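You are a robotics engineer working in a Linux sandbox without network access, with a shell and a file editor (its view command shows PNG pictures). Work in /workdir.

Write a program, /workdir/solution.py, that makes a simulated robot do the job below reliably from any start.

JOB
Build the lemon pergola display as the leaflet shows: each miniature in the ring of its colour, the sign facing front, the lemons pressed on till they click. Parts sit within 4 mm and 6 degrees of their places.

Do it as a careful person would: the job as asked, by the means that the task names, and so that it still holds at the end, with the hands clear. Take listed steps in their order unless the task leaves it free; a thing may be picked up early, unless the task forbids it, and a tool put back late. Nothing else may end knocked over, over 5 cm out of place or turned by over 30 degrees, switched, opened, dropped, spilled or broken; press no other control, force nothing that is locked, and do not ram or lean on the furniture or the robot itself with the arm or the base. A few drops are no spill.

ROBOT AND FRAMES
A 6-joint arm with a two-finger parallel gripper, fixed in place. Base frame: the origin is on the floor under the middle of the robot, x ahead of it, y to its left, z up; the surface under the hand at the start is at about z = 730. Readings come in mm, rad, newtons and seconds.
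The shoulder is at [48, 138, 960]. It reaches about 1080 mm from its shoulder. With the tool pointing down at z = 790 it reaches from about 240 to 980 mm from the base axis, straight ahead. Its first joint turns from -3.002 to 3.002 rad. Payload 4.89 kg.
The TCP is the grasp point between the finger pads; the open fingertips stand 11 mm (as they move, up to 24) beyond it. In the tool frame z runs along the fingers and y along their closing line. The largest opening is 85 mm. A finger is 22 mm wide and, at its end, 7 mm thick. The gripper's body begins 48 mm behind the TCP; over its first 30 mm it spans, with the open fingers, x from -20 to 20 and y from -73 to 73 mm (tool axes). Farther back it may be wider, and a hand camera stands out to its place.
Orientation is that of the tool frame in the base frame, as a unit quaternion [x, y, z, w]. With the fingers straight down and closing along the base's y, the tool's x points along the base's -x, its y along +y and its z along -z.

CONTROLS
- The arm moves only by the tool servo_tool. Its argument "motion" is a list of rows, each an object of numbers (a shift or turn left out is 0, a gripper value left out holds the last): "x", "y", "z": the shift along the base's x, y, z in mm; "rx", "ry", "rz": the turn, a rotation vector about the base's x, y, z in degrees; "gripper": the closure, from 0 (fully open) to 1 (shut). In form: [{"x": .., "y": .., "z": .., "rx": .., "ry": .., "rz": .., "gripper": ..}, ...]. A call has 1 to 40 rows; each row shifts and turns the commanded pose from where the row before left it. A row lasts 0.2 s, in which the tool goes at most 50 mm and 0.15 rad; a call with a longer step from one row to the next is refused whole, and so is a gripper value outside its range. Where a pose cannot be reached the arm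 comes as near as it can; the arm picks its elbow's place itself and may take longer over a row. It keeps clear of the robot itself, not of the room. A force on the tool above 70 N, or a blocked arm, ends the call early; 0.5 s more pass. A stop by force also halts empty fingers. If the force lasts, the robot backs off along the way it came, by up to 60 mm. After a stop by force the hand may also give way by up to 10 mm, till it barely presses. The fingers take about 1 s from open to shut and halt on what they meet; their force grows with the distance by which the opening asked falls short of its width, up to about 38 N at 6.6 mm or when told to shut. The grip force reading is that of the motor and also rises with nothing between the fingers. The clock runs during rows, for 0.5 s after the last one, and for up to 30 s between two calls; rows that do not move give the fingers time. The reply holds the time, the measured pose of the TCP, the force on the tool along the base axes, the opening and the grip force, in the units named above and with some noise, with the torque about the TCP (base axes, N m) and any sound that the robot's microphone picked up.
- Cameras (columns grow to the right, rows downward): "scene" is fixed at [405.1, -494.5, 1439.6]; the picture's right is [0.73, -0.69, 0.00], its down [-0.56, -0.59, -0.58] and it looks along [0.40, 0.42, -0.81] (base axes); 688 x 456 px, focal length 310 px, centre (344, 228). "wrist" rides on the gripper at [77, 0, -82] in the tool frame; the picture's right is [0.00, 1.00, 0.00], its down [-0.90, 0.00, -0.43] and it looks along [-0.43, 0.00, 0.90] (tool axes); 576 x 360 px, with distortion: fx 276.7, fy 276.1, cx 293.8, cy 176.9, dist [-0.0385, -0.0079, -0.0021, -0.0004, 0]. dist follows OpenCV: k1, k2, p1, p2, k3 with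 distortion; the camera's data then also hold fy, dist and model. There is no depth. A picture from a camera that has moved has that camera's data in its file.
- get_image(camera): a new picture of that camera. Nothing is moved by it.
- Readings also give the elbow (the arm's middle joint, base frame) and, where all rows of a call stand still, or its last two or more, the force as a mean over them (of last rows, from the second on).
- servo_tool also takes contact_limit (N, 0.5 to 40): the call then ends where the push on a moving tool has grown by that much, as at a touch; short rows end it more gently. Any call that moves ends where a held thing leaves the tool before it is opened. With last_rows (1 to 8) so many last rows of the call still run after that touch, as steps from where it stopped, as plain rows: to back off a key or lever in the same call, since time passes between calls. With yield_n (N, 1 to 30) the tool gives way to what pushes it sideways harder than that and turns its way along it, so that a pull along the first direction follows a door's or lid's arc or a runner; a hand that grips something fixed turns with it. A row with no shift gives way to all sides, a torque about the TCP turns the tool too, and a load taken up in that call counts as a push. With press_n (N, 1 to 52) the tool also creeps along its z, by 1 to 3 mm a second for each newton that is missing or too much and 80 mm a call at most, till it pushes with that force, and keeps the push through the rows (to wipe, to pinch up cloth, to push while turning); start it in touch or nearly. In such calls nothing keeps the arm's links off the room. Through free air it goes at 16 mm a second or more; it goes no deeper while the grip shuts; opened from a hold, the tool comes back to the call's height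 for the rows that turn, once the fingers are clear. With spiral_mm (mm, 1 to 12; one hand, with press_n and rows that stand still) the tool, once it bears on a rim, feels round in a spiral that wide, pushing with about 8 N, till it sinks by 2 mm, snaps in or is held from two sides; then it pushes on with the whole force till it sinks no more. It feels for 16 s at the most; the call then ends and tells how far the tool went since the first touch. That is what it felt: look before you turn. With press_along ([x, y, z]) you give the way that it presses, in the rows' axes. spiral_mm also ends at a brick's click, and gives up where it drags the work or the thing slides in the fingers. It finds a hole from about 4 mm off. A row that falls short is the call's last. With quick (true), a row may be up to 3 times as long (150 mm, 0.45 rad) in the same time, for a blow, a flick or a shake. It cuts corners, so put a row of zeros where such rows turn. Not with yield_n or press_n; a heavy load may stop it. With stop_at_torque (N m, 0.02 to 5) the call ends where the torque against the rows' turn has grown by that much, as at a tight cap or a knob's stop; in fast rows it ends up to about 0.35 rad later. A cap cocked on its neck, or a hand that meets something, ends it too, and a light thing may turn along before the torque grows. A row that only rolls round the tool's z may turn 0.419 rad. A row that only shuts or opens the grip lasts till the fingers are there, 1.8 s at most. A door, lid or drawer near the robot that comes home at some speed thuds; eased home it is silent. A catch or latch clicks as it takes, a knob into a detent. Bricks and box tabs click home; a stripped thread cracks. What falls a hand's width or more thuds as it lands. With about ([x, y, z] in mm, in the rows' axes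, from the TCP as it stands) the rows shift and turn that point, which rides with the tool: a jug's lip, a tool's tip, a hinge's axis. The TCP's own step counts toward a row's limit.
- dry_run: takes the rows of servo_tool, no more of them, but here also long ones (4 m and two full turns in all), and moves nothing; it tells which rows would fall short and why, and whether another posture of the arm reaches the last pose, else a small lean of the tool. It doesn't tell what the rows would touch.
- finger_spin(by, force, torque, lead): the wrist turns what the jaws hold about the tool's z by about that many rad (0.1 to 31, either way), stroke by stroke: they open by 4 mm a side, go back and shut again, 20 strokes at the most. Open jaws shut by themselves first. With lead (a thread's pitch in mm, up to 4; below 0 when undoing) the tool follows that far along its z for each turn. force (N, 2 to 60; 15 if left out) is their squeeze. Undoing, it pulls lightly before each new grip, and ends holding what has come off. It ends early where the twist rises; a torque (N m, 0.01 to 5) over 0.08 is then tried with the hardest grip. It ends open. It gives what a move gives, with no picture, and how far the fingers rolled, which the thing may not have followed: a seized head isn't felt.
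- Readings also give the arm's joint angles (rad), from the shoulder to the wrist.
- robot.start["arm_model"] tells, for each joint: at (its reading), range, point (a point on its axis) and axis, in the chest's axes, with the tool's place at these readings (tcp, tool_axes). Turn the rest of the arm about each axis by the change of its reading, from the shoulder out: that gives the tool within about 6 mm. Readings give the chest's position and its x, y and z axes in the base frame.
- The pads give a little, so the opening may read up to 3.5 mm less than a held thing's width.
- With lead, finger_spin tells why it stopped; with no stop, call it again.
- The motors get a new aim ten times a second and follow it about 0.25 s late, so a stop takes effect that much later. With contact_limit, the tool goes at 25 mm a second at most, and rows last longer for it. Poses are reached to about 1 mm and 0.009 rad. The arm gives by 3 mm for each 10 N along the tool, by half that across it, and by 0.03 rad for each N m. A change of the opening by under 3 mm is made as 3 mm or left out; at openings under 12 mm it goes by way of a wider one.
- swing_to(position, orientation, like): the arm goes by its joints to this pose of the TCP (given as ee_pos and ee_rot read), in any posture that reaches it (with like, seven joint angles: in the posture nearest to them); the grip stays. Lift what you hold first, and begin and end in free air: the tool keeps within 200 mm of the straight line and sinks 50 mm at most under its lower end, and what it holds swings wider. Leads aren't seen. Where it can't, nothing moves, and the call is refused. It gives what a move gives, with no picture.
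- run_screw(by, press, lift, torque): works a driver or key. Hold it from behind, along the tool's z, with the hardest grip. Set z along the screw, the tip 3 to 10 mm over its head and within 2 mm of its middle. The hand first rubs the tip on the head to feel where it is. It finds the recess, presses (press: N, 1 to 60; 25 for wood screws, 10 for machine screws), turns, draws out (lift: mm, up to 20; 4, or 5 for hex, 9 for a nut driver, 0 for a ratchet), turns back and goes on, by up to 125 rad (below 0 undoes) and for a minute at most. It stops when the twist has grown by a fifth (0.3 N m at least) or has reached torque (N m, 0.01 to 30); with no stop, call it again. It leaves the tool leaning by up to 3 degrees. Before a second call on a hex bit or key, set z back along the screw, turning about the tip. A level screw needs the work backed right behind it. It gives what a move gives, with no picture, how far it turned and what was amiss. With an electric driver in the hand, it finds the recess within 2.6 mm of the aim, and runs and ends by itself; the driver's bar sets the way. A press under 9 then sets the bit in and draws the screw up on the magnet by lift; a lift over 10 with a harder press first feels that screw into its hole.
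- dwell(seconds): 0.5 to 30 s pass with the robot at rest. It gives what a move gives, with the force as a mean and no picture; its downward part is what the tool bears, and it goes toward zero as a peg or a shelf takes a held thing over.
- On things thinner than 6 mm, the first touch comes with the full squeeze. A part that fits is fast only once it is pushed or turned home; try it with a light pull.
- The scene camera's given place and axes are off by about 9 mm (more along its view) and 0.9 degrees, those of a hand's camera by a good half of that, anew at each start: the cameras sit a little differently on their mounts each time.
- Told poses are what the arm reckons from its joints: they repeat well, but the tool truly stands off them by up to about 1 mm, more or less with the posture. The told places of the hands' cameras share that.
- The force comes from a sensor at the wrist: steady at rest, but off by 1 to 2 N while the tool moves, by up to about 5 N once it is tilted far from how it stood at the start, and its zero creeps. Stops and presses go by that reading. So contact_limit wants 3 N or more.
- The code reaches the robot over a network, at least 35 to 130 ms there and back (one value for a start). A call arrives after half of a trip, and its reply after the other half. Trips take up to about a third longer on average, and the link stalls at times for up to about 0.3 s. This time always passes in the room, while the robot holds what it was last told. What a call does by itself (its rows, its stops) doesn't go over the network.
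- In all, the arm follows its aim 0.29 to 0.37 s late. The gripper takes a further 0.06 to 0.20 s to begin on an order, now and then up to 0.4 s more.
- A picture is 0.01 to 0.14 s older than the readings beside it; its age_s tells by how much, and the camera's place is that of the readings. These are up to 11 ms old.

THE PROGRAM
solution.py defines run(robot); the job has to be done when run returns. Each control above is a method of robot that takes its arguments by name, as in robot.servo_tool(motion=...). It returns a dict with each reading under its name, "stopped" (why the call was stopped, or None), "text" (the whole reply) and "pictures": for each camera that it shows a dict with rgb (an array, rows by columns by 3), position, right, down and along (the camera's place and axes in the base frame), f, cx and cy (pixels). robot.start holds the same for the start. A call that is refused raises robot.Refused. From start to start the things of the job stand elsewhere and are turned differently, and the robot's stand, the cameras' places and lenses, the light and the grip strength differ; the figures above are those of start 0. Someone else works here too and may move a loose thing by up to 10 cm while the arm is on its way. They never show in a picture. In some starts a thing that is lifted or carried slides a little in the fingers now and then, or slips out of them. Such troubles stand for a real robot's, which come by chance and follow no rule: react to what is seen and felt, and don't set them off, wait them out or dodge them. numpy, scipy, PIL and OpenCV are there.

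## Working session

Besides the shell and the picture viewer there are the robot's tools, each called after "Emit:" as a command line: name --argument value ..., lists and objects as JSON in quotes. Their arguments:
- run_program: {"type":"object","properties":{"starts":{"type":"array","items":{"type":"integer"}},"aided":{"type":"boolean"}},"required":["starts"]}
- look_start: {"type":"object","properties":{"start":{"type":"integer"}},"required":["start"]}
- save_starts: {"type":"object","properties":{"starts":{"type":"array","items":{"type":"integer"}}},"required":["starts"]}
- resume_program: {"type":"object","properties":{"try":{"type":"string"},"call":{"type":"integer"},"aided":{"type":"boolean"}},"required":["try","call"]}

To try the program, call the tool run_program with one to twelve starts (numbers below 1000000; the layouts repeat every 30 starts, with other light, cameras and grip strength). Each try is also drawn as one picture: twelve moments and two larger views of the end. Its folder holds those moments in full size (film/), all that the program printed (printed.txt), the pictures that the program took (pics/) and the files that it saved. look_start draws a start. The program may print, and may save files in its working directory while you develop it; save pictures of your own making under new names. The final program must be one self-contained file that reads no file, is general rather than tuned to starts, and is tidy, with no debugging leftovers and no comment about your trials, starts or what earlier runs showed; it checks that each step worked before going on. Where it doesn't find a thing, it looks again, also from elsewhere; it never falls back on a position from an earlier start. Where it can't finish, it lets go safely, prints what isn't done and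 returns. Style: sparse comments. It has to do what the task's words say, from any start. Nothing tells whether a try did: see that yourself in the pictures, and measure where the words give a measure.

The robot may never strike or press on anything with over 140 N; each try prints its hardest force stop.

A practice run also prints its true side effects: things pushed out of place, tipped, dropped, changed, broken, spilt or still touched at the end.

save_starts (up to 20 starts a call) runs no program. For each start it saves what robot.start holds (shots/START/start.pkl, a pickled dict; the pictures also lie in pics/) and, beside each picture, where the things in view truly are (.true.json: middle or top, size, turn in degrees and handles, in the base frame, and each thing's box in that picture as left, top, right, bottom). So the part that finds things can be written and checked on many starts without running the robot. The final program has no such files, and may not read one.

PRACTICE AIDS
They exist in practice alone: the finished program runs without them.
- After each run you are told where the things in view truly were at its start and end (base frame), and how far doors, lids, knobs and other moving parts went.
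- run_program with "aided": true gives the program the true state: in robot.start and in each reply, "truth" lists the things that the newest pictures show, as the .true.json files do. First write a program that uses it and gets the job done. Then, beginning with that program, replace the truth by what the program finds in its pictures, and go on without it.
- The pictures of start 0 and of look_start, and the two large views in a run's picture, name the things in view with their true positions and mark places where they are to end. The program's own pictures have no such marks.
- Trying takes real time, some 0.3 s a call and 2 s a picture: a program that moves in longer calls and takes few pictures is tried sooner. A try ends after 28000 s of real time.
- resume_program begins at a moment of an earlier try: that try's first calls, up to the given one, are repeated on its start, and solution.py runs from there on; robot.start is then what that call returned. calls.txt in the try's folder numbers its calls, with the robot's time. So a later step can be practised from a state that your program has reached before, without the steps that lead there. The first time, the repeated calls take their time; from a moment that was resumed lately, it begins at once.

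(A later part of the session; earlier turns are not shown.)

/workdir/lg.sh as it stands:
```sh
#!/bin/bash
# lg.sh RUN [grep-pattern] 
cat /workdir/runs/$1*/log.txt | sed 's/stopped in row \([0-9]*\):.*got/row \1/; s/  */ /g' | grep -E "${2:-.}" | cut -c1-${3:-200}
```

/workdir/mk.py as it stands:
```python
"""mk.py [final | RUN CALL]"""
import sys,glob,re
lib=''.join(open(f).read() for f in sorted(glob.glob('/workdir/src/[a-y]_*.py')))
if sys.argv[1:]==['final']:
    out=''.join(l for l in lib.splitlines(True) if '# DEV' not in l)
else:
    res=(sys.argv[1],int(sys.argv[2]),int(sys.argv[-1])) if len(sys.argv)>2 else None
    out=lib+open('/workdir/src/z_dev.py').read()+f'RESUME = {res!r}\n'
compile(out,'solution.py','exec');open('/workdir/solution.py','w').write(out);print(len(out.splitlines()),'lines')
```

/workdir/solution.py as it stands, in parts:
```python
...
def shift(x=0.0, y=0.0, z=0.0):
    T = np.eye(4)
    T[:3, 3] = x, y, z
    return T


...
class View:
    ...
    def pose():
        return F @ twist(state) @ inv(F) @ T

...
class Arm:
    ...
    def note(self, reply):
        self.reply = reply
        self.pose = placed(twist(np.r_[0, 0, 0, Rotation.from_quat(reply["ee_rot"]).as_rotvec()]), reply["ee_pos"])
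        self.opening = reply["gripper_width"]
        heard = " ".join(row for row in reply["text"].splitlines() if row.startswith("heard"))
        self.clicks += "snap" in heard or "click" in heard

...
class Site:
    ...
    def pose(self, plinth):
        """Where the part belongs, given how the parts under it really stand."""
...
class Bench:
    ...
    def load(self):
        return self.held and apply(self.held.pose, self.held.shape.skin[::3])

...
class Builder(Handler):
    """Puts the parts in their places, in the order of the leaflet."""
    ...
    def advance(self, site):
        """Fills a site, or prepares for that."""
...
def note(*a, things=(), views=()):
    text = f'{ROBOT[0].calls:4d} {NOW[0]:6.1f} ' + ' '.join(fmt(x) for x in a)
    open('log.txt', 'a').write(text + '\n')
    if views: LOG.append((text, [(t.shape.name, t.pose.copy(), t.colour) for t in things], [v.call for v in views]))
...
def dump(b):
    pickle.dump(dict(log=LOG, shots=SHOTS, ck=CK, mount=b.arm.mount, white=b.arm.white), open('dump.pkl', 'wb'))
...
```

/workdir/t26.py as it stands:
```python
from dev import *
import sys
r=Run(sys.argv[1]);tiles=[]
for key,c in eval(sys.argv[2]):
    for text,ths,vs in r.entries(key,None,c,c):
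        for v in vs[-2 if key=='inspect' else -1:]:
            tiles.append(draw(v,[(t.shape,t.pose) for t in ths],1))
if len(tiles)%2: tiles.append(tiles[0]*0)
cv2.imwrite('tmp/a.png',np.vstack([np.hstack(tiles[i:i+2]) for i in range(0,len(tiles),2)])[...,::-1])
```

Emit:
resume_program --try "028_start17" --call 180

```text
start 17: the program ran to its end; ended at 636 s after 171 calls; force stops 0; side effects: none; picture: runs/030_start17/film.png
truly, at the start (base frame, mm): tiled pergola plinth middle [635.0, -55.0, 744.0], turned 98.0 degrees; chestnut post middle [788.0, 374.0, 831.0], turned -92.0 degrees; chestnut post middle [785.0, 306.0, 831.0], turned -92.0 degrees; chestnut post middle [783.0, 238.0, 831.0], turned -92.0 degrees; chestnut post middle [780.0, 170.0, 831.0], turned -92.0 degrees; notched beam middle [921.0, -406.0, 743.0], turned 40.0 degrees; notched beam middle [794.0, -388.0, 754.0], turned -93.0 degrees; pergola rafter middle [657.0, -267.0, 754.0], turned -93.0 degrees; pergola rafter middle [655.0, -316.0, 754.0], turned -93.0 degrees; pergola rafter middle [607.0, -445.0, 746.0], turned 89.0 degrees; pergola rafter middle [643.0, -381.0, 754.0], turned 69.0 degrees; lemon display miniature middle [687.0, 219.0, 789.0], turned -79.0 degrees; melon display miniature middle [693.0, 390.0, 789.0], turned -112.0 degrees; pistachio display miniature middle [685.0, 162.0, 789.0], turned -68.0 degrees; aniseed display miniature middle [689.0, 276.0, 789.0], turned -90.0 degrees; berry display miniature middle [691.0, 333.0, 789.0], turned -101.0 degrees
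truly, at the end (base frame, mm): tiled pergola plinth middle [635.0, -55.0, 744.0], turned 98.0 degrees; chestnut post middle [788.0, 374.0, 831.0], turned -92.0 degrees; chestnut post middle [785.0, 306.0, 831.0], turned -92.0 degrees; chestnut post middle [783.0, 238.0, 831.0], turned -92.0 degrees; chestnut post middle [780.0, 170.0, 831.0], turned -92.0 degrees; notched beam middle [921.0, -406.0, 743.0], turned 40.0 degrees; notched beam middle [794.0, -388.0, 754.0], turned -93.0 degrees; pergola rafter middle [657.0, -267.0, 754.0], turned -93.0 degrees; pergola rafter middle [655.0, -317.0, 754.0], turned -93.0 degrees; pergola rafter middle [607.0, -445.0, 746.0], turned 89.0 degrees; pergola rafter middle [643.0, -381.0, 754.0], turned 69.0 degrees; lemon display miniature middle [643.0, -141.0, 801.0], turned -118.0 degrees; melon display miniature middle [636.0, -98.0, 801.0], turned -167.0 degrees; pistachio display miniature middle [630.0, -55.0, 801.0], turned -107.0 degrees; aniseed display miniature middle [623.0, -13.0, 801.0], turned -142.0 degrees; berry display miniature middle [617.0, 29.0, 801.0], turned -152.0 degrees
Not placed: 1 x sign, 4 x post, 2 x beam, 4 x rafter, 4 x lemon; a part would not stay in its place.
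calls 351 cpu 48
```

```bash
cd /workdir && ./lg.sh 030_start17 'EXP|levelled|led in|lowered|pushed|measure|STOP|plan|TROUB' 120 | sed 's/stopped in row \([0-9]*\).*asked/row \1/' | cut -d' ' -f4- | awk '/^EXP/{printf "\n"} {if($1=="lowered"||$1=="pushed") printf "%s %s %s | ",$1,$3,$4; else if($1=="led") printf "led %s %s | ",$3,$4; else if($1=="plan") printf "hold %s | ",$8; else printf "%s | ",$0}'
```

```text
EXP [0 0] | hold [-25.0 | led -1.00 None | lowered 0.45 [-0.2 | measure sign [-0.0 0.9 -0.9] 0.74 merit 0.84 | 
EXP [0 0] | hold [-25.0 | led -1.00 None | lowered -0.43 [-0.5 | measure sign [-1.2 0.9 -1.3] 0.40 merit 0.82 | 
EXP [2 0] | hold [-25.0 | led -1.00 None | lowered -0.54 [1.0 | measure sign [0.4 0.5 -1.1] 0.77 merit 0.82 | 
EXP [-2 0] | hold [-25.0 | led -1.00 None | lowered -0.73 [-0.6 | measure sign [-1.1 0.6 -0.9] 0.26 merit 0.81 | 
EXP [0 0.80] | hold [-25.0 | led -1.00 None | lowered -0.30 [0.5 | measure sign [0.2 0.9 -1.1] 0.49 merit 0.80 | 
EXP [0 -0.80] | hold [-25.0 | led -1.00 None | lowered -0.92 [0.1 | measure sign [-1.4 0.2 -1.2] 0.36 merit 0.83 | 
EXP [3 0] | hold [-25.0 | STOP stopped in row 8: the held thing left the tool; the commanded pose is now the measured one [0.4 -0.9 0.3 | TROUBLE the sign did not come away | 
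```

```bash
cd /workdir && CK=$(python3 -c "
import pickle
d=pickle.load(open('/workdir/runs/028_start19/dump.pkl','rb'))['ck']
print(min(c for c in d if sum(map(bool,d[c]['parts']))==5))") && echo $CK && python3 mk.py 028_start19 $CK && cat > exp1.py <<'E'
_target = Builder.target
ERR = [0, 0]
def _t(self, site): return shift(*self.plinth.pose[:3, :2] @ ERR) @ _target(self, site)
Builder.target = _t
Builder.press_home = lambda self, site: None
def _build(self):
    site = self.sites[5]
    for k, e in enumerate([(0, 0), (0, 1.4), (0, -1.4), (3, 0), (-3, 0), (2, 1), (-2, -1), (0, 2.2), (4.5, 0), (0, 0)]):
        ERR[:] = e
        note('EXP', e)
        try: self.advance(site)
        except Trouble as t: note('TROUBLE', t); return
        if site.part: self.loose.append(site.part); site.part = None
Builder.build = _build
E
cat exp1.py >> solution.py; cat > ex.sh <<'E'
./lg.sh $1 'EXP|levelled|led in|lowered|pushed|measure|STOP|plan|TROUB' 120 | sed 's/stopped in row \([0-9]*\).*asked/row \1/' | cut -d' ' -f4- | awk '/^EXP/{printf "\n"} {if($1=="lowered"||$1=="pushed") printf "%s %s %s | ",$1,$3,$4; else if($1=="led") printf "led %s %s | ",$3,$4; else if($1=="plan") printf "hold %s | ",$8; else printf "%s | ",$0}'
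E
chmod +x ex.sh
```

```text
154
2115 lines
```

Emit:
resume_program --try "028_start19" --call 154

```text
start 19: the program ran to its end; ended at 936 s after 396 calls; force stops 0; side effects: none; picture: runs/031_start19/film.png
truly, at the start (base frame, mm): tiled pergola plinth middle [714.0, -173.0, 744.0], turned -167.0 degrees; chestnut post middle [798.0, 271.0, 831.0], turned -90.0 degrees; chestnut post middle [798.0, 203.0, 831.0], turned -90.0 degrees; chestnut post middle [798.0, 135.0, 831.0], turned -90.0 degrees; chestnut post middle [798.0, 67.0, 831.0], turned -90.0 degrees; notched beam middle [847.0, -483.0, 754.0], turned -91.0 degrees; notched beam middle [799.0, -482.0, 754.0], turned -91.0 degrees; pergola rafter middle [659.0, -364.0, 754.0], turned -91.0 degrees; pergola rafter middle [618.0, -410.0, 753.0], turned -98.0 degrees; pergola rafter middle [690.0, -453.0, 754.0], turned 85.0 degrees; pergola rafter middle [656.0, -514.0, 754.0], turned -91.0 degrees; lemon display miniature middle [703.0, 112.0, 789.0], turned -77.0 degrees; melon display miniature middle [703.0, 283.0, 789.0], turned -110.0 degrees; pistachio display miniature middle [703.0, 55.0, 789.0], turned -66.0 degrees; aniseed display miniature middle [703.0, 169.0, 789.0], turned -88.0 degrees; berry display miniature middle [721.0, 226.0, 789.0], turned 107.0 degrees
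truly, at the end (base frame, mm): tiled pergola plinth middle [714.0, -173.0, 744.0], turned -167.0 degrees; chestnut post middle [798.0, 271.0, 831.0], turned -90.0 degrees; chestnut post middle [798.0, 203.0, 831.0], turned -90.0 degrees; chestnut post middle [798.0, 135.0, 831.0], turned -90.0 degrees; chestnut post middle [798.0, 67.0, 831.0], turned -90.0 degrees; notched beam middle [847.0, -483.0, 754.0], turned -91.0 degrees; notched beam middle [799.0, -482.0, 754.0], turned -91.0 degrees; pergola rafter middle [659.0, -364.0, 754.0], turned -91.0 degrees; pergola rafter middle [618.0, -410.0, 753.0], turned -98.0 degrees; pergola rafter middle [690.0, -453.0, 754.0], turned 85.0 degrees; pergola rafter middle [656.0, -514.0, 754.0], turned -91.0 degrees; lemon display miniature middle [799.0, -159.0, 801.0], turned -109.0 degrees; melon display miniature middle [756.0, -168.0, 801.0], turned -157.0 degrees; pistachio display miniature middle [715.0, -178.0, 801.0], turned -82.0 degrees; aniseed display miniature middle [673.0, -187.0, 801.0], turned -120.0 degrees; berry display miniature middle [630.0, -198.0, 801.0], turned 60.0 degrees
Not placed: 1 x sign, 4 x post, 2 x beam, 4 x rafter, 4 x lemon; a part would not stay in its place.
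calls 550 cpu 72
```

```bash
cd /workdir && ./ex.sh 031_start19; echo; ./lg.sh 028_start21 '.' 170 | awk '$1>=596 && $1<=690' | grep -v -E 'creep|track|checkpoint|in hand 0 '
```

```text
EXP [0 0] | hold [5.6 | led 1.00 None | lowered -1.24 [-1.0 | measure sign [0.8 0.1 -0.3] 1.72 merit 0.84 | 
EXP [0 1.40] | hold [5.6 | led 1.00 None | lowered -0.93 [-0.9 | measure sign [0.9 0.3 0.3] 1.52 merit 0.82 | 
EXP [0 -1.40] | hold [-5.6 | led -1.00 None | lowered -0.58 [-0.4 | measure sign [-0.9 0.2 -1.0] 2.35 merit 0.83 | 
EXP [3 0] | hold [5.6 | led 1.00 None | lowered 3.46 [1.9 | pushed -0.08 [1.7 | measure sign [0.7 0.0 -0.5] 1.55 merit 0.86 | 
EXP [-3 0] | hold [-5.6 | led -1.00 row | lowered 9.19 [-3.6 | levelled -0.00 | led -1.00 row | lowered 8.96 [-3.4 | levelled 0.63 | led -1.00 row | lowered 17.71 [-2.9 | levelled -0.02 | led -1.00 None | lowered 1.01 [-0.9 | measure sign [-0.8 -0.3 -0.9] 0.59 merit 0.79 | 
EXP [2 1] | hold [5.6 | led 1.00 None | lowered -0.09 [1.4 | measure sign [0.9 0.5 -0.3] 1.50 merit 0.85 | 
EXP [-2 -1] | hold [5.6 | led 1.00 row | lowered 17.76 [2.8 | levelled 0.85 | led 1.00 None | lowered 0.17 [-0.3 | measure sign [-0.6 -0.2 -0.4] 1.60 merit 0.85 | 
EXP [0 2.20] | hold [5.6 | led 1.00 row | lowered 16.64 [3.4 | levelled -1.25 | led 1.00 row | lowered 16.80 [3.6 | levelled 1.26 | led 1.00 row | lowered 15.92 [2.5 | levelled -0.25 | led 1.00 row | lowered 16.58 [3.8 | levelled -0.26 | led 1.00 None | lowered 0.17 [-0.4 | measure sign [-0.1 0.8 -0.2] 2.50 merit 0.85 | 
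EXP [4.50 0] | hold [5.6 | led 1.00 None | lowered -0.16 [2.6 | measure sign [0.6 0.3 -0.9] 1.78 merit 0.90 | 
EXP [0 0] | hold [5.6 | led 1.00 None | lowered 0.37 [-0.5 | measure sign [0.6 -0.0 -0.6] 1.67 merit 0.87 | 
 597 1078.9 measure lemon [1.8 -0.3 -2.9] 2.14 merit 0.47
 601 1083.6 measure beam [0.2 -0.4 0.3] 0.52 merit 0.84
 605 1091.0 inspect lemon [628.4 342.7 752.4] [0.7 0.6 -0.6] tilt 84.66 merit 0.55
 605 1091.0 stage lemon 26.09 tilts 14.19 75.52 open 39 [-18.8 1.3 27.0] to [501.7 518.4 756.4]
 608 1104.4 hover [-0.0 -0.1 0.0] merit 0.76
 610 1109.4 shut 31.30 [0.4 -1.3 2.0] [-0.1 0.2 0.6]
 615 1117.5 in hand 0.05 [0.0 -0.0 1.8] [0.0 -3.1 0.0] merit 0.12
 615 1117.5 in hand 0.17 [1.2 -0.1 2.5] [0.0 -3.5 0.0] merit 0.10
 621 1124.0 set down 21.91
 627 1136.3 measure beam [-0.1 0.2 -1.5] 1.01 merit 0.85
 631 1143.8 inspect lemon [519.4 524.1 746.1] [0.0 -2.5 -27.4] tilt 90.46 merit 0.00
 631 1143.8 TROUBLE the lemon is not where it was
 655 1172.0 surveyed 1 1 [0.3 -0.0 -0.3]
 659 1183.1 measure beam [-0.1 -0.6 -0.2] 0.77 merit 0.78
 663 1190.4 inspect lemon [560.8 472.2 744.4] [0.3 -0.5 0.0] tilt 84.79 merit 0.57
 663 1190.4 stage lemon 24.04 tilts 24.46 61.12 open 39 [-16.8 2.5 31.5] to [566.6 516.0 761.0]
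 666 1201.5 hover [-0.0 0.0 0.0] merit 0.48
 668 1206.5 shut 31.30 [0.5 -1.7 1.0] [0.6 -0.2 -0.1]
 673 1213.9 in hand 0.05 [0.0 0.1 1.5] [0.0 1.6 0.0] merit 0.29
 673 1213.9 in hand 0.17 [0.6 0.1 2.0] [0.0 -1.8 0.0] merit 0.33
 676 1220.6 set down 0.65
 682 1231.9 measure beam [-0.5 -0.2 -0.5] 0.31 merit 0.82
 686 1240.2 inspect lemon [555.0 525.9 751.4] [1.9 -0.9 -0.9] tilt 1.20 merit 0.39
 686 1240.2 plan 0.03 tilts 1.20 0.00 open 44 [-0.0 0.0 37.0]
 689 1244.8 hover [-0.0 0.0 -0.2] merit 0.43
```

```bash
cd /workdir && python3 t26.py 028_start21 "[('hover',608),('in hand 0 ',615),('in hand 0 ',673),('inspect',686)]" && echo drawn; ./lg.sh 028_start21 creep | awk '$1>615&&$1<622'; sed -n 615,624p runs/028_start21/calls.txt | cut -c1-220
```

```text
drawn
 616 1118.7 creep [-0.2 0.5 0.2] [1.2 -0.4 4.6]
 617 1119.6 creep [0.4 -0.0 0.1] [1.2 -0.4 4.6]
 618 1120.6 creep [0.4 0.1 0.2] [1.2 -0.4 4.6]
 619 1121.5 creep [0.4 -0.0 0.1] [1.2 -0.4 4.6]
615 1117.7 s get_image
616 1118.7 s servo_tool
617 1119.6 s servo_tool
618 1120.6 s servo_tool
619 1121.5 s servo_tool
620 1122.4 s servo_tool
621 1124.0 s servo_tool
622 1125.1 s servo_tool
623 1127.2 s servo_tool
624 1133.1 s servo_tool
```

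View /workdir/tmp/a.png

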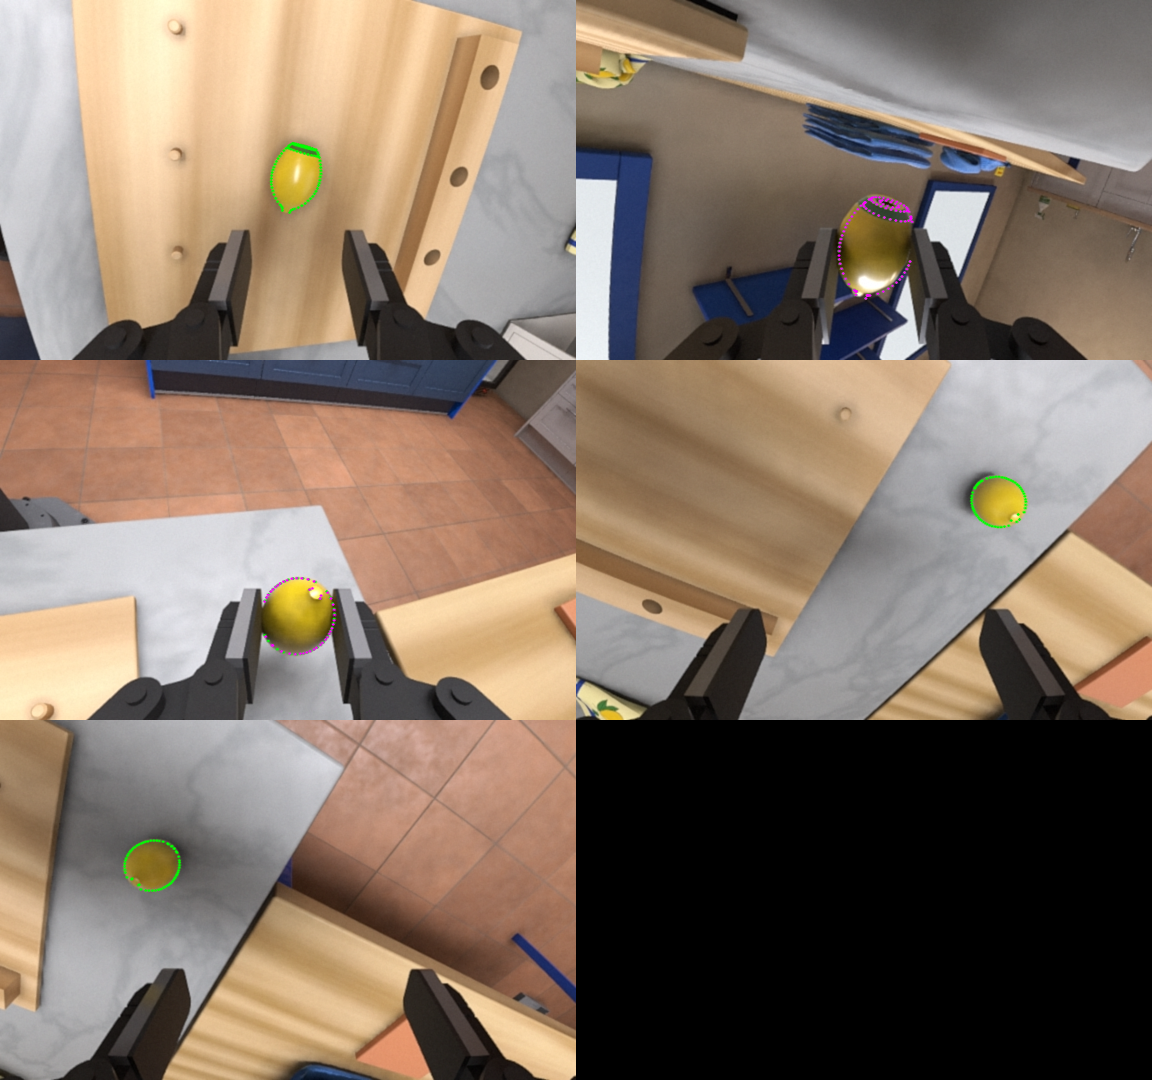

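```bash
cd /workdir && wc -l src/*.py && cat src/h_build.py
```

```text
   157 src/a_base.py
   199 src/b_shapes.py
   256 src/c_view.py
   318 src/d_find.py
   169 src/e_arm.py
   135 src/f_plan.py
   244 src/g_bench.py
   563 src/h_build.py
    73 src/z_dev.py
  2114 total
# ---------------------------------------------------------------- handling

BACK, LIFT = 65.0, 40.0
# Where to feel for a part's place, along the finger pads and across them.
JOGS = [(0, 0), (0, 0), (2.3, 0), (-2.3, 0), (0, 1.2), (0, -1.2), (4.6, 0), (-4.6, 0)]


def between_pads(shape, T):
    """A part's pose in the tool frame, once the closing pads have centred it and turned it flat against them."""
    if shape is LEMON:
        R = np.eye(4)
    elif isinstance(shape, Turned):
        R = swing(T[:3, 2], T[:3, 2] * [1, 0, 1])
    else:
        face = T[:3, 1 + np.abs(T[1, 1:3]).argmax()]
        R = swing(face, Y * np.sign(face[1]))
    T = shift(z=15) @ R @ shift(z=-15) @ T
    return shift(y=-apply(T, shape.middle)[1]) @ T


def starts_for(thing, askew):
    """The poses, with their costs, that a part may be taken for: closing fingers turn a bar that they meet askew."""
    if isinstance(thing.shape, Turned):
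        return [(0, T) for T in variants(thing.shape, thing.pose)]
    return [(abs(a) / 5, rolled(thing.shape, thing.pose, a)) for a in range(-askew, askew + 1, 7)]


class Handler(Bench):
    """Takes parts up and puts them down."""

    def inspect(self, thing):
        """Looks at a loose part from two sides and updates it and its neighbours; gives the views."""
        views = [self.look_at(thing)]
        views.append(self.look_at(thing, views))
        z, blockers = self.fixtures[0].pose[2, 3], self.standing(thing)
        place = shift(*thing.middle[:2], z) @ turn(Z, heading(thing.pose[:, 2 if thing.shape is LEMON else 0]))
        under = boxes_of([*self.fixtures[2:], self.plinth])
        rivals = [Thing(thing.shape, T) for T in ways_to_rest(thing.shape, place, under)]
        seen, merit = identify([thing] + rivals, views, blockers, 7.0, True)
        note('inspect', thing, seen.middle, seen.middle - thing.middle, 'tilt', angle(seen.pose[:3, 2], Z), 'merit', merit, things=[seen], views=views)  # DEV
        if merit < merit_needed(seen, self.fixtures[0]):
            self.misses.append(copy.copy(thing))
            raise Trouble(f"the {thing} is not where it was")
        thing.pose = seen.pose
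        for other in self.neighbours(thing, 50):
            blockers = self.standing(other)
            seen = refit(other, views, blockers, 3.0, 0.5)
            if merit_of(seen, views, blockers) > max(other.shape.likely, merit_of(other, views, blockers) + 0.05):
                other.pose = seen.pose
        return views

    def neighbours(self, thing, reach):
        gaps = [(gap(t.boxes, apply(thing.pose, thing.shape.skin), reach), t) for t in self.loose if t is not thing]
        return [t for room, t in sorted(gaps, key=lambda g: g[0]) if room < reach]

    def lying_on(self, thing):
        """The loose parts that a thing would take along when it is lifted."""
        above = np.vstack([apply(shift(z=z) @ thing.pose, thing.shape.skin) for z in (8, 16, 24)])
        return [t for t in self.neighbours(thing, 20) if gap(t.boxes, above) < -2 and t.middle[2] > thing.middle[2]]

    def best_pose(self, choices, opening, boxes, rise, bound):
        """Of choices (cost, tool pose), the cheapest at which the hand can come, grip and leave."""
        options, now = [], self.arm.kin.solve(self.arm.aim)
        for cost, T in choices:
            cost += (angle(T[:3, 2], -Z) / 30) ** 2
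            q = self.arm.kin.solve(T) if cost < bound else None
            if q is not None:
                wrist = 0.1 * abs(q[5]) + (0 if now is None else 0.05 * abs(q[5] - now[5]))
                options.append((cost + wrist + 3 * (abs(q[5]) > 2.85), T))
        best = (bound, None)
        for cost, T in sorted(options, key=lambda o: o[0]):
            if cost >= best[0]:
                break
            ways = (shift(z=rise) @ T, T @ shift(z=-BACK), shift(z=6) @ T, T @ shift(z=-25), shift(z=rise / 2) @ T)
            reached = all(self.arm.kin.solve(P) is not None for P in ways[:2])
            room = np.inf if reached and self.clearance(T, opening, boxes) > 0.7 else 0
            for P in ways:
                if room > 1:
                    room = min(room, self.clearance(P, opening, boxes))
            if room > 1 and cost + max(0, 16 / room - 2) < best[0]:
                best = cost + max(0, 16 / room - 2), T
        return best

    def effort(self, thing, boxes, bound=30.0, holds=None, askew=35):
        """The cost of the easiest way to take a part from among the boxes."""
        starts = starts_for(thing, askew)
        for hold in holds_for(thing.shape, quarter_of(thing)) if holds is None else holds:
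            if hold.cost < bound:
                tools = [(cost + hold.cost, T @ hold.tool) for cost, T in starts]
                bound = self.best_pose(tools, hold.opening, boxes, LIFT, bound)[0]
        return bound

    def plan(self, thing, goals, rise, askew=14, bound=30.0, later=()):
        """The best way to take a part to one of the goals: (cost, hold, pose to pick, pose to place), or None.

        The hand has to keep clear of the boxes in later, too, at the goal.
        """
        boxes, starts, best = self.obstacles(thing), starts_for(thing, askew), None
        for hold in holds_for(thing.shape, quarter_of(thing)):
            if hold.cost >= bound:
                break
            first, pick = self.best_pose([(cost + 1.5 * self.failed[hold], T @ hold.tool) for cost, T in starts],
                                         hold.opening, boxes, LIFT, bound - hold.cost)
            if pick is not None:
                second, place = self.best_pose([(0, T @ hold.tool) for T in goals], hold.opening, boxes + list(later),
                                               rise, bound - hold.cost - first)
                if place is not None:
                    bound = hold.cost + first + second
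                    best = bound, hold, pick, place
        return best

    def pick(self, thing, hold, T, views):
        """Grips a part with the tool at T and lifts it."""
        arm, self.hold = self.arm, hold
        arm.grip(hold.opening)
        self.travel(T @ shift(z=-BACK))
        arm.resync()
        view, blockers = self.look(), self.standing(thing)
        seen = refit(thing, views + [view], blockers, doubt=0.3)
        merit = merit_of(seen, [view], blockers)
        note('hover', seen.middle - thing.middle, 'merit', merit, things=[seen], views=[view])  # DEV
        if merit < 0.6 * thing.shape.likely and support(seen.shape, seen.pose, [view], blockers)[0] < 0.5:
            raise Trouble(f"the {thing} is not where it was")
        T, thing.pose = shift(*seen.middle - thing.middle) @ T, seen.pose
        near = T @ shift(z=8 - BACK)
        arm.send(arm.path(arm.aim, near, 8) + arm.path(near, T, 5), contact_limit=6)
        if apply(inv(T), arm.pose[:3, 3])[2] < -3.5:
            arm.go(T @ shift(z=-BACK), 10)
            raise Trouble(f"the fingers met something on their way to the {thing}")
        arm.grip(0)
        note('shut', arm.opening, arm.reply["force"], (arm.pose - T)[:3, 3])  # DEV
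        if not 0.6 * hold.width < arm.opening < hold.width + 7.5:
            arm.grip(max(hold.opening, arm.opening + 8))
            arm.go(T @ shift(z=-BACK), 10)
            raise Trouble(f"the fingers did not close on the {thing}")
        self.loose.remove(thing)
        self.held = Thing(thing.shape, between_pads(thing.shape, inv(arm.pose) @ thing.pose), thing.colour)
        self.origin = self.in_hand().pose
        if not arm.go(shift(z=LIFT) @ arm.aim, 5, contact_limit=30):
            raise Trouble(f"the {thing} did not come away")

    def in_hand(self):
        """The held part, in the base frame."""
        return Thing(self.held.shape, self.arm.pose @ self.held.pose, self.held.colour)

    def holding(self):
        return self.held is not None and self.arm.opening > 0.55 * self.hold.width

    def sight(self, T):
        """Finds how the part sits in the fingers, from pictures at T and beside it; gives them."""
        boxes, views = self.obstacles(), []
        asides = [shift(x, y, 8) @ T for x, y in product((-9, 9), repeat=2)]
        for pose in (max(asides, key=lambda P: self.clearance(P, self.arm.opening, boxes, self.load())), T):
            self.travel(pose)
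            if not self.holding():
                raise Trouble(f"the {self.held} has slipped out")
            views.append(self.look())
        view = copy.copy(views[1])
        view.twin = views[0]
        part, pads = self.in_hand(), self.arm.pose @ shift(z=15)
        pads = placed(swing(pads[:3, 2], np.cross(pads[:3, 1], np.cross(pads[:3, 1], Z))) @ pads, pads[:3, 3])
        # One picture tells little about depth, so it must speak clearly for a slide. The sign shows only its edge.
        fits, slides = [], [(0, 0.15, 0.02, 0.001), (0.05, 0.1, 3, 0.06), (0.17, 3, 3, 0.06)]
        for doubt, level, down, swivel in slides[:1] if part.shape is SIGN else slides:
            T, merit = fit(part.shape, part.pose, [view], (level, 0.25, down, 0.004, swivel, 0.004), 10 * (down > 1),
                           self.standing(), pads)
            fits.append((merit - doubt, T))
            note('in hand', doubt, (inv(pads) @ T @ inv(part.pose) @ pads)[:3, 3], np.degrees(rotvec(inv(pads) @ T @ inv(part.pose) @ pads)), 'merit', merit, things=[Thing(part.shape, T), part], views=views)  # DEV
        self.held.pose = inv(self.arm.pose) @ max(fits, key=lambda f: f[0])[1]
        return views

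    def release(self):
        """Opens the fingers and draws them back; gives the part as it was let go."""
        self.arm.ease()
        part = self.in_hand()
        self.arm.grip(max(self.hold.opening, self.arm.opening + 7))
        self.held = None
        self.arm.go(self.arm.aim @ shift(z=-BACK), 10)
        return part

    def set_down(self, goal):
        """Puts the held part down at a pose, as a loose part."""
        self.sight(shift(z=LIFT) @ goal @ inv(self.held.pose))
        T = goal @ inv(self.held.pose)
        self.travel(shift(z=25) @ T)
        self.arm.creep(shift(z=25) @ T, self.held.pose[:3, 3])
        self.arm.push(4, 27.5)
        note('set down', self.arm.pose[2, 3] - T[2, 3])  # DEV
        self.loose.append(settled(self.release()))

    def free_places(self, thing, R):
        """Poses with the turn R, at any heading, on bare stretches of the table and the trays; handiest first."""
        shape, places = thing.shape, []
        points = apply(R, skin([(np.eye(4), shape.size / 2)], 20))
        topples = isinstance(shape, Turned) or on_end(Thing(shape, R))
        for ground in (self.fixtures[0], *self.fixtures[2:]):
            B, half = ground.boxes[0]
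            others = [b for b in self.obstacles(thing) if b[0][2, 3] + b[1][2] > B[2, 3] + half[2] + 2]
            far = [min(half[0], 380 - half[0]), half[1]]
            edge = max(45, 0.6 * np.ptp(points[:, 2])) if topples and ground.shape is TABLE else 12
            for x, y, yaw in product(*[np.arange(-h, f, 35) for h, f in zip(half, far)], range(0, 180, 30)):
                T = shift(x, y, half[2] - points[:, 2].min()) @ turn(Z, yaw)
                flat = apply(T, points)[:, :2]
                reach = norm((B @ T)[:2, 3] - self.arm.kin.base[:2])
                if 420 < reach < 880 and (flat > edge - half[:2]).all() and (flat < np.subtract(far, edge)).all():
                    room = gap(others, apply(B @ T, points), 60)
                    if room > 12 and norm((B @ T)[:2, 3] - thing.middle[:2]) > 40:
                        apart = min(norm((B @ T - self.plinth.pose)[:2, 3]), 350)
                        places.append((abs(reach - 640) / 10 - room - apart / 5, B @ T))
        return [T @ turn(Z, yaw) @ R @ shift(*-shape.middle)
                for _, T in sorted(places, key=lambda p: p[0]) for yaw in (0, 180)]


# ---------------------------------------------------------------- building

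class Builder(Handler):
    """Puts the parts in their places, in the order of the leaflet."""

    trouble = "a part would not stay in its place"

    def track(self, views):
        """Follows the plinth, and the parts on it, in views that show it."""
        blockers = self.standing(self.plinth) + (self.in_hand().boxes if self.held else [])
        T, merit = fit(PLINTH, self.plinth.pose, views, (3, 3, 1, 0, 0, 0.02), 5, blockers)
        count = support(PLINTH, T, views, blockers)[1]
        note('  track', (T - self.plinth.pose)[:3, 3], heading(T[:, 0]) - heading(self.plinth.pose[:, 0]), (merit, count), things=[Thing(PLINTH, T)], views=views)  # DEV
        if count > 60:
            if merit < 0.45:
                raise Trouble("the plinth is not where it was")
            self.shift_display(T)

    def target(self, site):
        """The tool pose that puts the held part in its place."""
        goal = nearest_variant(site.shape, site.pose(self.plinth.pose), self.in_hand().pose)
        return goal @ inv(self.held.pose)

    def level_sign(self, T):
        """Rests the sign on the plinth in front of its slot, which turns it straight in the fingers again."""
        arm, foot = self.arm, self.held.pose[:3, 3]
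        T = shift(*-9 * self.plinth.pose[:3, 1] + SIGN_SINK * Z) @ T
        arm.go(shift(z=16) @ T, 6)
        arm.push(7, 24)
        high = (apply(arm.pose, foot) - apply(T, foot))[2]
        note('levelled', high)  # DEV
        self.held.pose = inv(arm.pose) @ shift(z=-high) @ arm.pose @ self.held.pose
        arm.go(shift(z=22) @ arm.aim, 6)

    def lead_in(self, T):
        """Wiggles one corner of the sign into the slot and up to its end, so that the other corner clears the rim."""
        def tool(end, tilt, outward, aside, high):
            move = shift(end * (65 + outward), aside, high) @ turn(Y, end * tilt) @ shift(-65 * end)
            return T @ self.held.pose @ move @ inv(self.held.pose)

        arm, boxes, near = self.arm, self.obstacles(), np.copysign(1, self.hold.tool[0, 3])
        end = max((near, -near), key=lambda end: min(2, self.clearance(tool(end, 7, 0, 0, 5), arm.opening, boxes)))
        stops = [(7, -4, 0, 13), (7, -4, 0, 10), (7, -4, 1.1, 9), (7, -4, -1.1, 7.5), (7, -4, 1.1, 6), (7, -4, 0, 4.5),
                 (7, 1.4, 0, 4.5), (3.5, 1.7, 0, 4.5), (0, 1.7, 0, 5), (0, 0.5, 0, 3)]
        poses = [tool(end, *stop) for a, b in zip(stops, stops[1:]) for stop in np.linspace(a, b, 4)]
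        arm.go(shift(z=4) @ poses[0], 6)
        arm.creep(poses[0], apply(self.held.pose, (65 * end, 0, 0)))
        arm.send([arm.aim @ inv(poses[0]) @ pose for pose in poses], contact_limit=12)
        note('led in', end, arm.reply['stopped'], arm.reply['force'], arm.reply['wrist_torque'])  # DEV

    def insert(self, site, attempt):
        """Lets the held part down into its place; tells whether it went in. Later attempts feel about for it."""
< truncated 13 characters >shape = self.arm, site.shape
        self.travel(shift(z=site.sink + 12) @ self.target(site))
        self.track([self.look()])
        if shape is SIGN and attempt:
            self.level_sign(self.target(site))
        T, foot, clicks = self.target(site), self.held.pose[:3, 3].copy(), arm.clicks
        along = unit(np.cross(T[:3, 1], Z))
        T = shift(*JOGS[attempt] @ np.array([along, np.cross(Z, along)])) @ T
        if shape is SIGN:
            self.lead_in(T)
        else:
            arm.creep(shift(z=site.sink + 3) @ T, foot)

        def high():
            return (apply(arm.pose, foot) - apply(T, foot))[2]

        def entered():
            return high() < site.sink - 2

        def seated():
            return arm.clicks > clicks if shape is LEMON else high() < (1.8 if shape is BOTTLE else 3.2)

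        arm.push(5, site.sink + 10)
        note('lowered', 'high', high(), (apply(arm.pose, foot) - apply(T, foot))[:2], arm.reply["force"], arm.reply["wrist_torque"])  # DEV
        if not seated() and shape is not RAFTER and (entered() or shape in (BOTTLE, POST)):
            arm.push(11, high() + 10)
            note('pushed', 'high', high(), (apply(arm.pose, foot) - apply(T, foot))[:2], arm.reply["force"], arm.reply["wrist_torque"])  # DEV
        if not seated() and entered() and (isinstance(shape, Turned) or (attempt >= 2 and shape is not RAFTER)):
            arm.push(26 if shape in (BOTTLE, POST) else 18, high() + 15)
            note('pushed hard', 'high', high(), (apply(arm.pose, foot) - apply(T, foot))[:2], arm.reply["force"], arm.reply["wrist_torque"])  # DEV
        if shape is LEMON and not seated() and high() < 6:
            # It may be let go for a harder press only if it really is on the pin.
            part = refit(self.in_hand(), [self.look()], self.standing(), 6.0, 0.5)
            return norm(part.pose[:3, 3] - apply(T, foot) - 2 * Z) < 4.5
        return seated() or (shape is BOTTLE and high() < 5)

    def put(self, site, place):
        """Carries the held part over its place and works it in."""
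        top = max(apply(t.pose, t.shape.skin)[:, 2].max() for t in self.built())
        above = self.raised(place, place[2, 3] + top + 20 - apply(place, self.load())[:, 2].min())
        for attempt in range(len(JOGS)):
            self.track(self.sight(above)[1:])
            if self.insert(site, attempt):
                return
            self.arm.go(shift(z=site.sink + 14) @ self.arm.aim, 4)
        raise Trouble(f"the {self.held} does not go in")

    def press_home(self, site):
        """Presses on top of a part with the shut fingers, a lemon until it clicks."""
        arm, part = self.arm, site.part
        tall = part.shape.skin[:, 2].max()
        top = apply(part.pose, (0, 0, tall))
        tools = [(0, shift(*top) @ downward(yaw, pitch) @ shift(z=-fingertip(0)))
                 for yaw in range(0, 360, 15) for pitch in (0, 10)]
        T = self.best_pose(tools, 0, self.obstacles(part), 20, 30)[1]
        if T is None:
            return
        self.travel(T @ shift(z=-BACK))
        arm.grip(0)
        arm.creep(shift(z=8) @ T, fingertip(0) * Z)
        arm.push(4, 30)
        seated, clicks = apply(site.pose(self.plinth.pose), (0, 0, tall))[2], arm.clicks
        note('touch', apply(arm.pose, fingertip(0) * Z)[2] - seated, arm.reply["force"])  # DEV
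        for force in (20, 35, 50) if part.shape is LEMON else (20, 35):
            arm.send([arm.aim] * 6, press_n=force, press_along=[0, 0, -1])
            high = apply(arm.pose, fingertip(0) * Z)[2] - seated
            note('press', force, 'high', high, arm.reply["force"], arm.clicks - clicks)  # DEV
            if arm.clicks > clicks or (part.shape is not LEMON and high < 1):
                break
        arm.resync()
        arm.go(shift(z=BACK) @ arm.aim, 10)
        arm.resync()
        site.clicked = part.shape is LEMON and arm.clicks > clicks

    def bears(self, site):
        return any(site in other.on for other in self.sites if other.part)

    def judge(self, site, views, slack):
        """What the views tell of a placed part: it is "good", "high", "astray" or "gone"; None where they are unclear."""
        part, shape = site.part, site.shape
        nominal, blockers = self.plinth.pose @ site.plan, self.standing(part)
        guesses = [(0, part.pose), (0.03, site.pose(self.plinth.pose))]
        if not self.bears(site):
            guesses.append((0.06, shift(z=site.sink / 2) @ guesses[1][1]))
        fits = [(doubt, refit(Thing(shape, T, part.colour), views, blockers, 3.0)) for doubt, T in guesses]
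        seen = max(fits, key=lambda f: merit_of(f[1], views, blockers) - f[0])[1]
        merit = merit_of(seen, views, blockers)
        T = nearest_variant(shape, seen.pose, nominal)
        off = seen.middle - apply(nominal, shape.middle)
        askew = np.degrees(norm(rotvec(T @ inv(nearest_variant(shape, nominal, T)))))
        note('measure', part, inv(self.plinth.pose)[:3, :3] @ off, askew, 'merit', merit, things=[seen], views=views)  # DEV
        if merit < shape.likely:
            shown = np.mean([view.sees(apply(part.pose, shape.core), blockers) for view in views])
            faint = support(shape, seen.pose, views, blockers)[0] < 0.45
            return "gone" if merit < 0.2 and faint and shown > 0.4 else None
        part.pose = T
        in_line = norm(off[:2]) < (5 if site.on else 3) and askew < 4.8
        if site.clicked or (in_line and abs(off[2]) < slack):
            return "good"
        return "high" if shape is LEMON or (in_line and askew < 3 and off[2] > 0 and shape is not RAFTER) else "astray"

    def confirm(self, site, slack=2.0):
        """Checks that the part sits in its place, and presses it home where it stands high."""
        views, verdict = [self.look()], None
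        for presses in range(3):
            views.append(self.look_at(site.part, views))
            self.track(views[-2:])
            verdict = self.judge(site, views[-2:], slack if presses == 0 else 3.2)
            if site.shape is LEMON and not site.clicked and verdict != "gone":
                verdict = "high"
            if verdict == "high" and presses < 2:
                self.press_home(site)
                views = [self.look()]
            elif verdict:
                break
        site.doubtful = verdict != "good"
        if verdict and site.doubtful and not self.bears(site) and (site.shape is not LEMON or verdict == "gone"):
            self.loose.append(site.part)
            site.part, site.clicked = None, False
        if verdict == "gone":
            raise Trouble(f"the {site} has fallen")

    def review(self):
        """Looks at the whole display from three sides, and near by at each part that does not seem right."""
        views = []
        for _ in range(3):
            views.append(self.look_at(Thing(DISPLAY, self.plinth.pose), views, 270))
        self.track(views)
        for site in self.sites:
            if site.doubtful or (not self.bears(site) and self.judge(site, views, 3.2) not in ("good", None)):
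                self.confirm(site, 3.2)

    def direct(self, thing, site):
        """The plan that takes a part straight to its place, or None."""
        if thing.kind == site.kind and not quarter_of(thing) and not self.lying_on(thing):
            return self.plan(thing, variants(site.shape, site.pose(self.plinth.pose)), site.sink + 15, bound=16)
        return None

    def choose(self, site):
        """The loose part to take next: one that lies in the site's way, or else the handiest one for it."""
        def cost(thing):
            return -1 if on_end(thing) else (self.direct(thing, site) or [99])[0]

        room = np.vstack([apply(shift(z=z) @ site.pose(self.plinth.pose), site.shape.skin) for z in (0, 15, 30)])
        things = ([t for t in self.loose if gap(t.boxes, room) < 1]
                  or [t for t in self.loose if t.kind == site.kind])
        if not things:
            raise Trouble(f"no {Thing(site.shape, None, site.colour)} is to be seen")
        return min(things, key=cost)

    def stopovers(self, thing, site):
        """Sets of poses in which to leave a part, first those from which it can go straight to the site."""
        shape, quarter = thing.shape, quarter_of(thing)
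        turns = [turn(Y, tilt) for tilt in {BOTTLE: (0, 90), LEMON: (0, 103), POST: (90,)}.get(shape, ())]
        turns = turns or [turn(X, 90 * quarter)]
        if thing.kind == site.kind:
            boxes, goals = self.obstacles(thing), variants(shape, site.pose(self.plinth.pose))
            holds = [hold for hold in holds_for(shape) if self.best_pose(
                [(hold.cost, T @ hold.tool) for T in goals], hold.opening, boxes, site.sink + 15, 8)[0] < 8]
            # A bar that lies on the wrong face is stood on its end, where it can be taken from another side.
            for R in [turn(Y, 90)] if quarter else turns:
                handy = (T for T in self.free_places(thing, R)[:360]
                         if all(self.effort(Thing(shape, shift(x) @ T), boxes, 9, holds, 0) < 9 for x in (20, 0)))
                yield chain.from_iterable(variants(shape, T) for T in handy) if quarter else handy
        for R in turns:
            yield self.free_places(thing, R)

    def to_come(self, thing):
        """The boxes of the parts that are yet to be placed, up to the last one of a thing's kind."""
        last = max(k for k, site in enumerate(self.sites) if site.shape is thing.shape)
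        return boxes_of(Thing(site.shape, self.plinth.pose @ site.plan) for site in self.sites[:last + 1] if not site.part)

    def staging(self, thing, site):
        """The plan that takes a part to a stopover, or None."""
        if self.effort(thing, self.obstacles(thing)) >= 30:
            return None
        plans = (self.plan(thing, list(islice(goals, 96)), LIFT, 35, later=self.to_come(thing))
                 for goals in self.stopovers(thing, site))
        return next(filter(None, plans), None)

    def hemmed_in(self, site):
        """A loose part that can be moved now, but would be hard to take once more of the display stands."""
        boxes = self.obstacles(*self.loose)
        for thing in self.loose:
            later = self.effort(thing, boxes + self.to_come(thing))
            if later > 15 or (later > 8 and self.effort(thing, boxes) < later - 5):
                note('hemmed in', thing, thing.middle, later)  # DEV
                if not self.lying_on(thing) and self.staging(thing, site):
                    return thing
        return None

    def rearrange(self, thing, site, views):
        """Moves a part that can't go straight to its place, or else one that is in its way."""
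        for other in self.lying_on(thing) or [thing] + self.neighbours(thing, 40)[:3]:
            if other is not thing or self.view is not views[-1]:
                views = self.inspect(other)
            plan = self.staging(other, site)
            if plan:
                _, hold, pick, place = plan
                note('stage', other, plan[0], 'tilts', angle(pick[:3, 2], -Z), angle(place[:3, 2], -Z), 'open', hold.opening, hold.tool[:3, 3], 'to', place[:3, 3])  # DEV
                self.pick(other, hold, pick, views)
                return self.set_down(place @ inv(hold.tool))
        raise Trouble(f"the {thing} can't be taken")

    def gauge(self, site):
        """Measures anew what a site rests on, since that has some play."""
        spot = Thing(site.shape, site.pose(self.plinth.pose))
        views = [self.look_at(spot)]
        views.append(self.look_at(spot, views))
        self.track(views)
        for below in site.on:
            self.judge(below, views, 3.2)

    def advance(self, site):
        """Fills a site, or prepares for that."""
        thing = self.hemmed_in(site)
        if thing:
            return self.rearrange(thing, site, self.inspect(thing))
        if site.shape is LEMON:
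            self.gauge(site)
        thing = self.choose(site)
        views = self.inspect(thing)
        plan = self.direct(thing, site)
        if plan is None:
            return self.rearrange(thing, site, views)
        _, hold, pick, place = plan
        note('plan', plan[0], 'tilts', angle(pick[:3, 2], -Z), angle(place[:3, 2], -Z), 'open', hold.opening, hold.tool[:3, 3])  # DEV
        self.pick(thing, hold, pick, views)
        clicks = self.arm.clicks
        self.put(site, place)
        site.part, site.clicked = self.release(), site.shape is LEMON and self.arm.clicks > clicks
        self.confirm(site)

    def let_go(self):
        """Puts a part that is still in the fingers back where it came from, or else on a bare spot."""
        if self.holding():
            for goal in [self.origin] + self.free_places(self.in_hand(), placed(self.origin, 0))[:12]:
                with suppress(Trouble):
                    return self.set_down(goal)
            if self.holding():
                self.arm.push(4, 400)
                self.loose.append(self.release())
        self.held = None

    def build(self):
        """Works until all sites are filled and looked over, or one step has failed too often."""
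        tries, lost = Counter(), False
        while True:
            site = next((site for site in self.sites if not site.part), None)
            tries[site] += 1
            if tries[site] > (12 if site else 3):
                return
            try:
                if lost:
                    self.let_go()
                    self.survey()
                    lost = False
                checkpoint(self)  # DEV
                self.hold = None
                if site:
                    self.advance(site)
                else:
                    self.review()
                    if not self.wanted():
                        return
            except Trouble as trouble:
                note('TROUBLE', trouble); self.troubles += 1  # DEV
                if self.troubles > MAX_TROUBLES: return  # DEV
                self.trouble, lost = trouble, True
                self.failed[self.hold] += 1

    def stand_back(self):
        with suppress(Trouble):
            self.let_go()
            self.travel(placed(downward(), apply(self.fixtures[0].pose, (20, 60, 330))), 85)


def run(robot):
    builder = Builder(robot)
    builder.troubles = 0  # DEV
    try:
        builder.settle_in()
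    except Trouble as trouble:
        print(f"Nothing is built: {trouble}.")
        return
    builder.build()
    builder.stand_back()
    for site in builder.sites:
        if site.part and site.doubtful:
            print(f"Not sure: the {site} may not sit right.")
    missing = Counter(str(Thing(shape, None, colour)) for shape, colour in builder.wanted())
    if missing:
        print(f"Not placed: {', '.join(f'{count} x {name}' for name, count in missing.items())}; {builder.trouble}.")
    else:
        print("All parts are placed.")


MAX_TROUBLES = 7  # DEV
```

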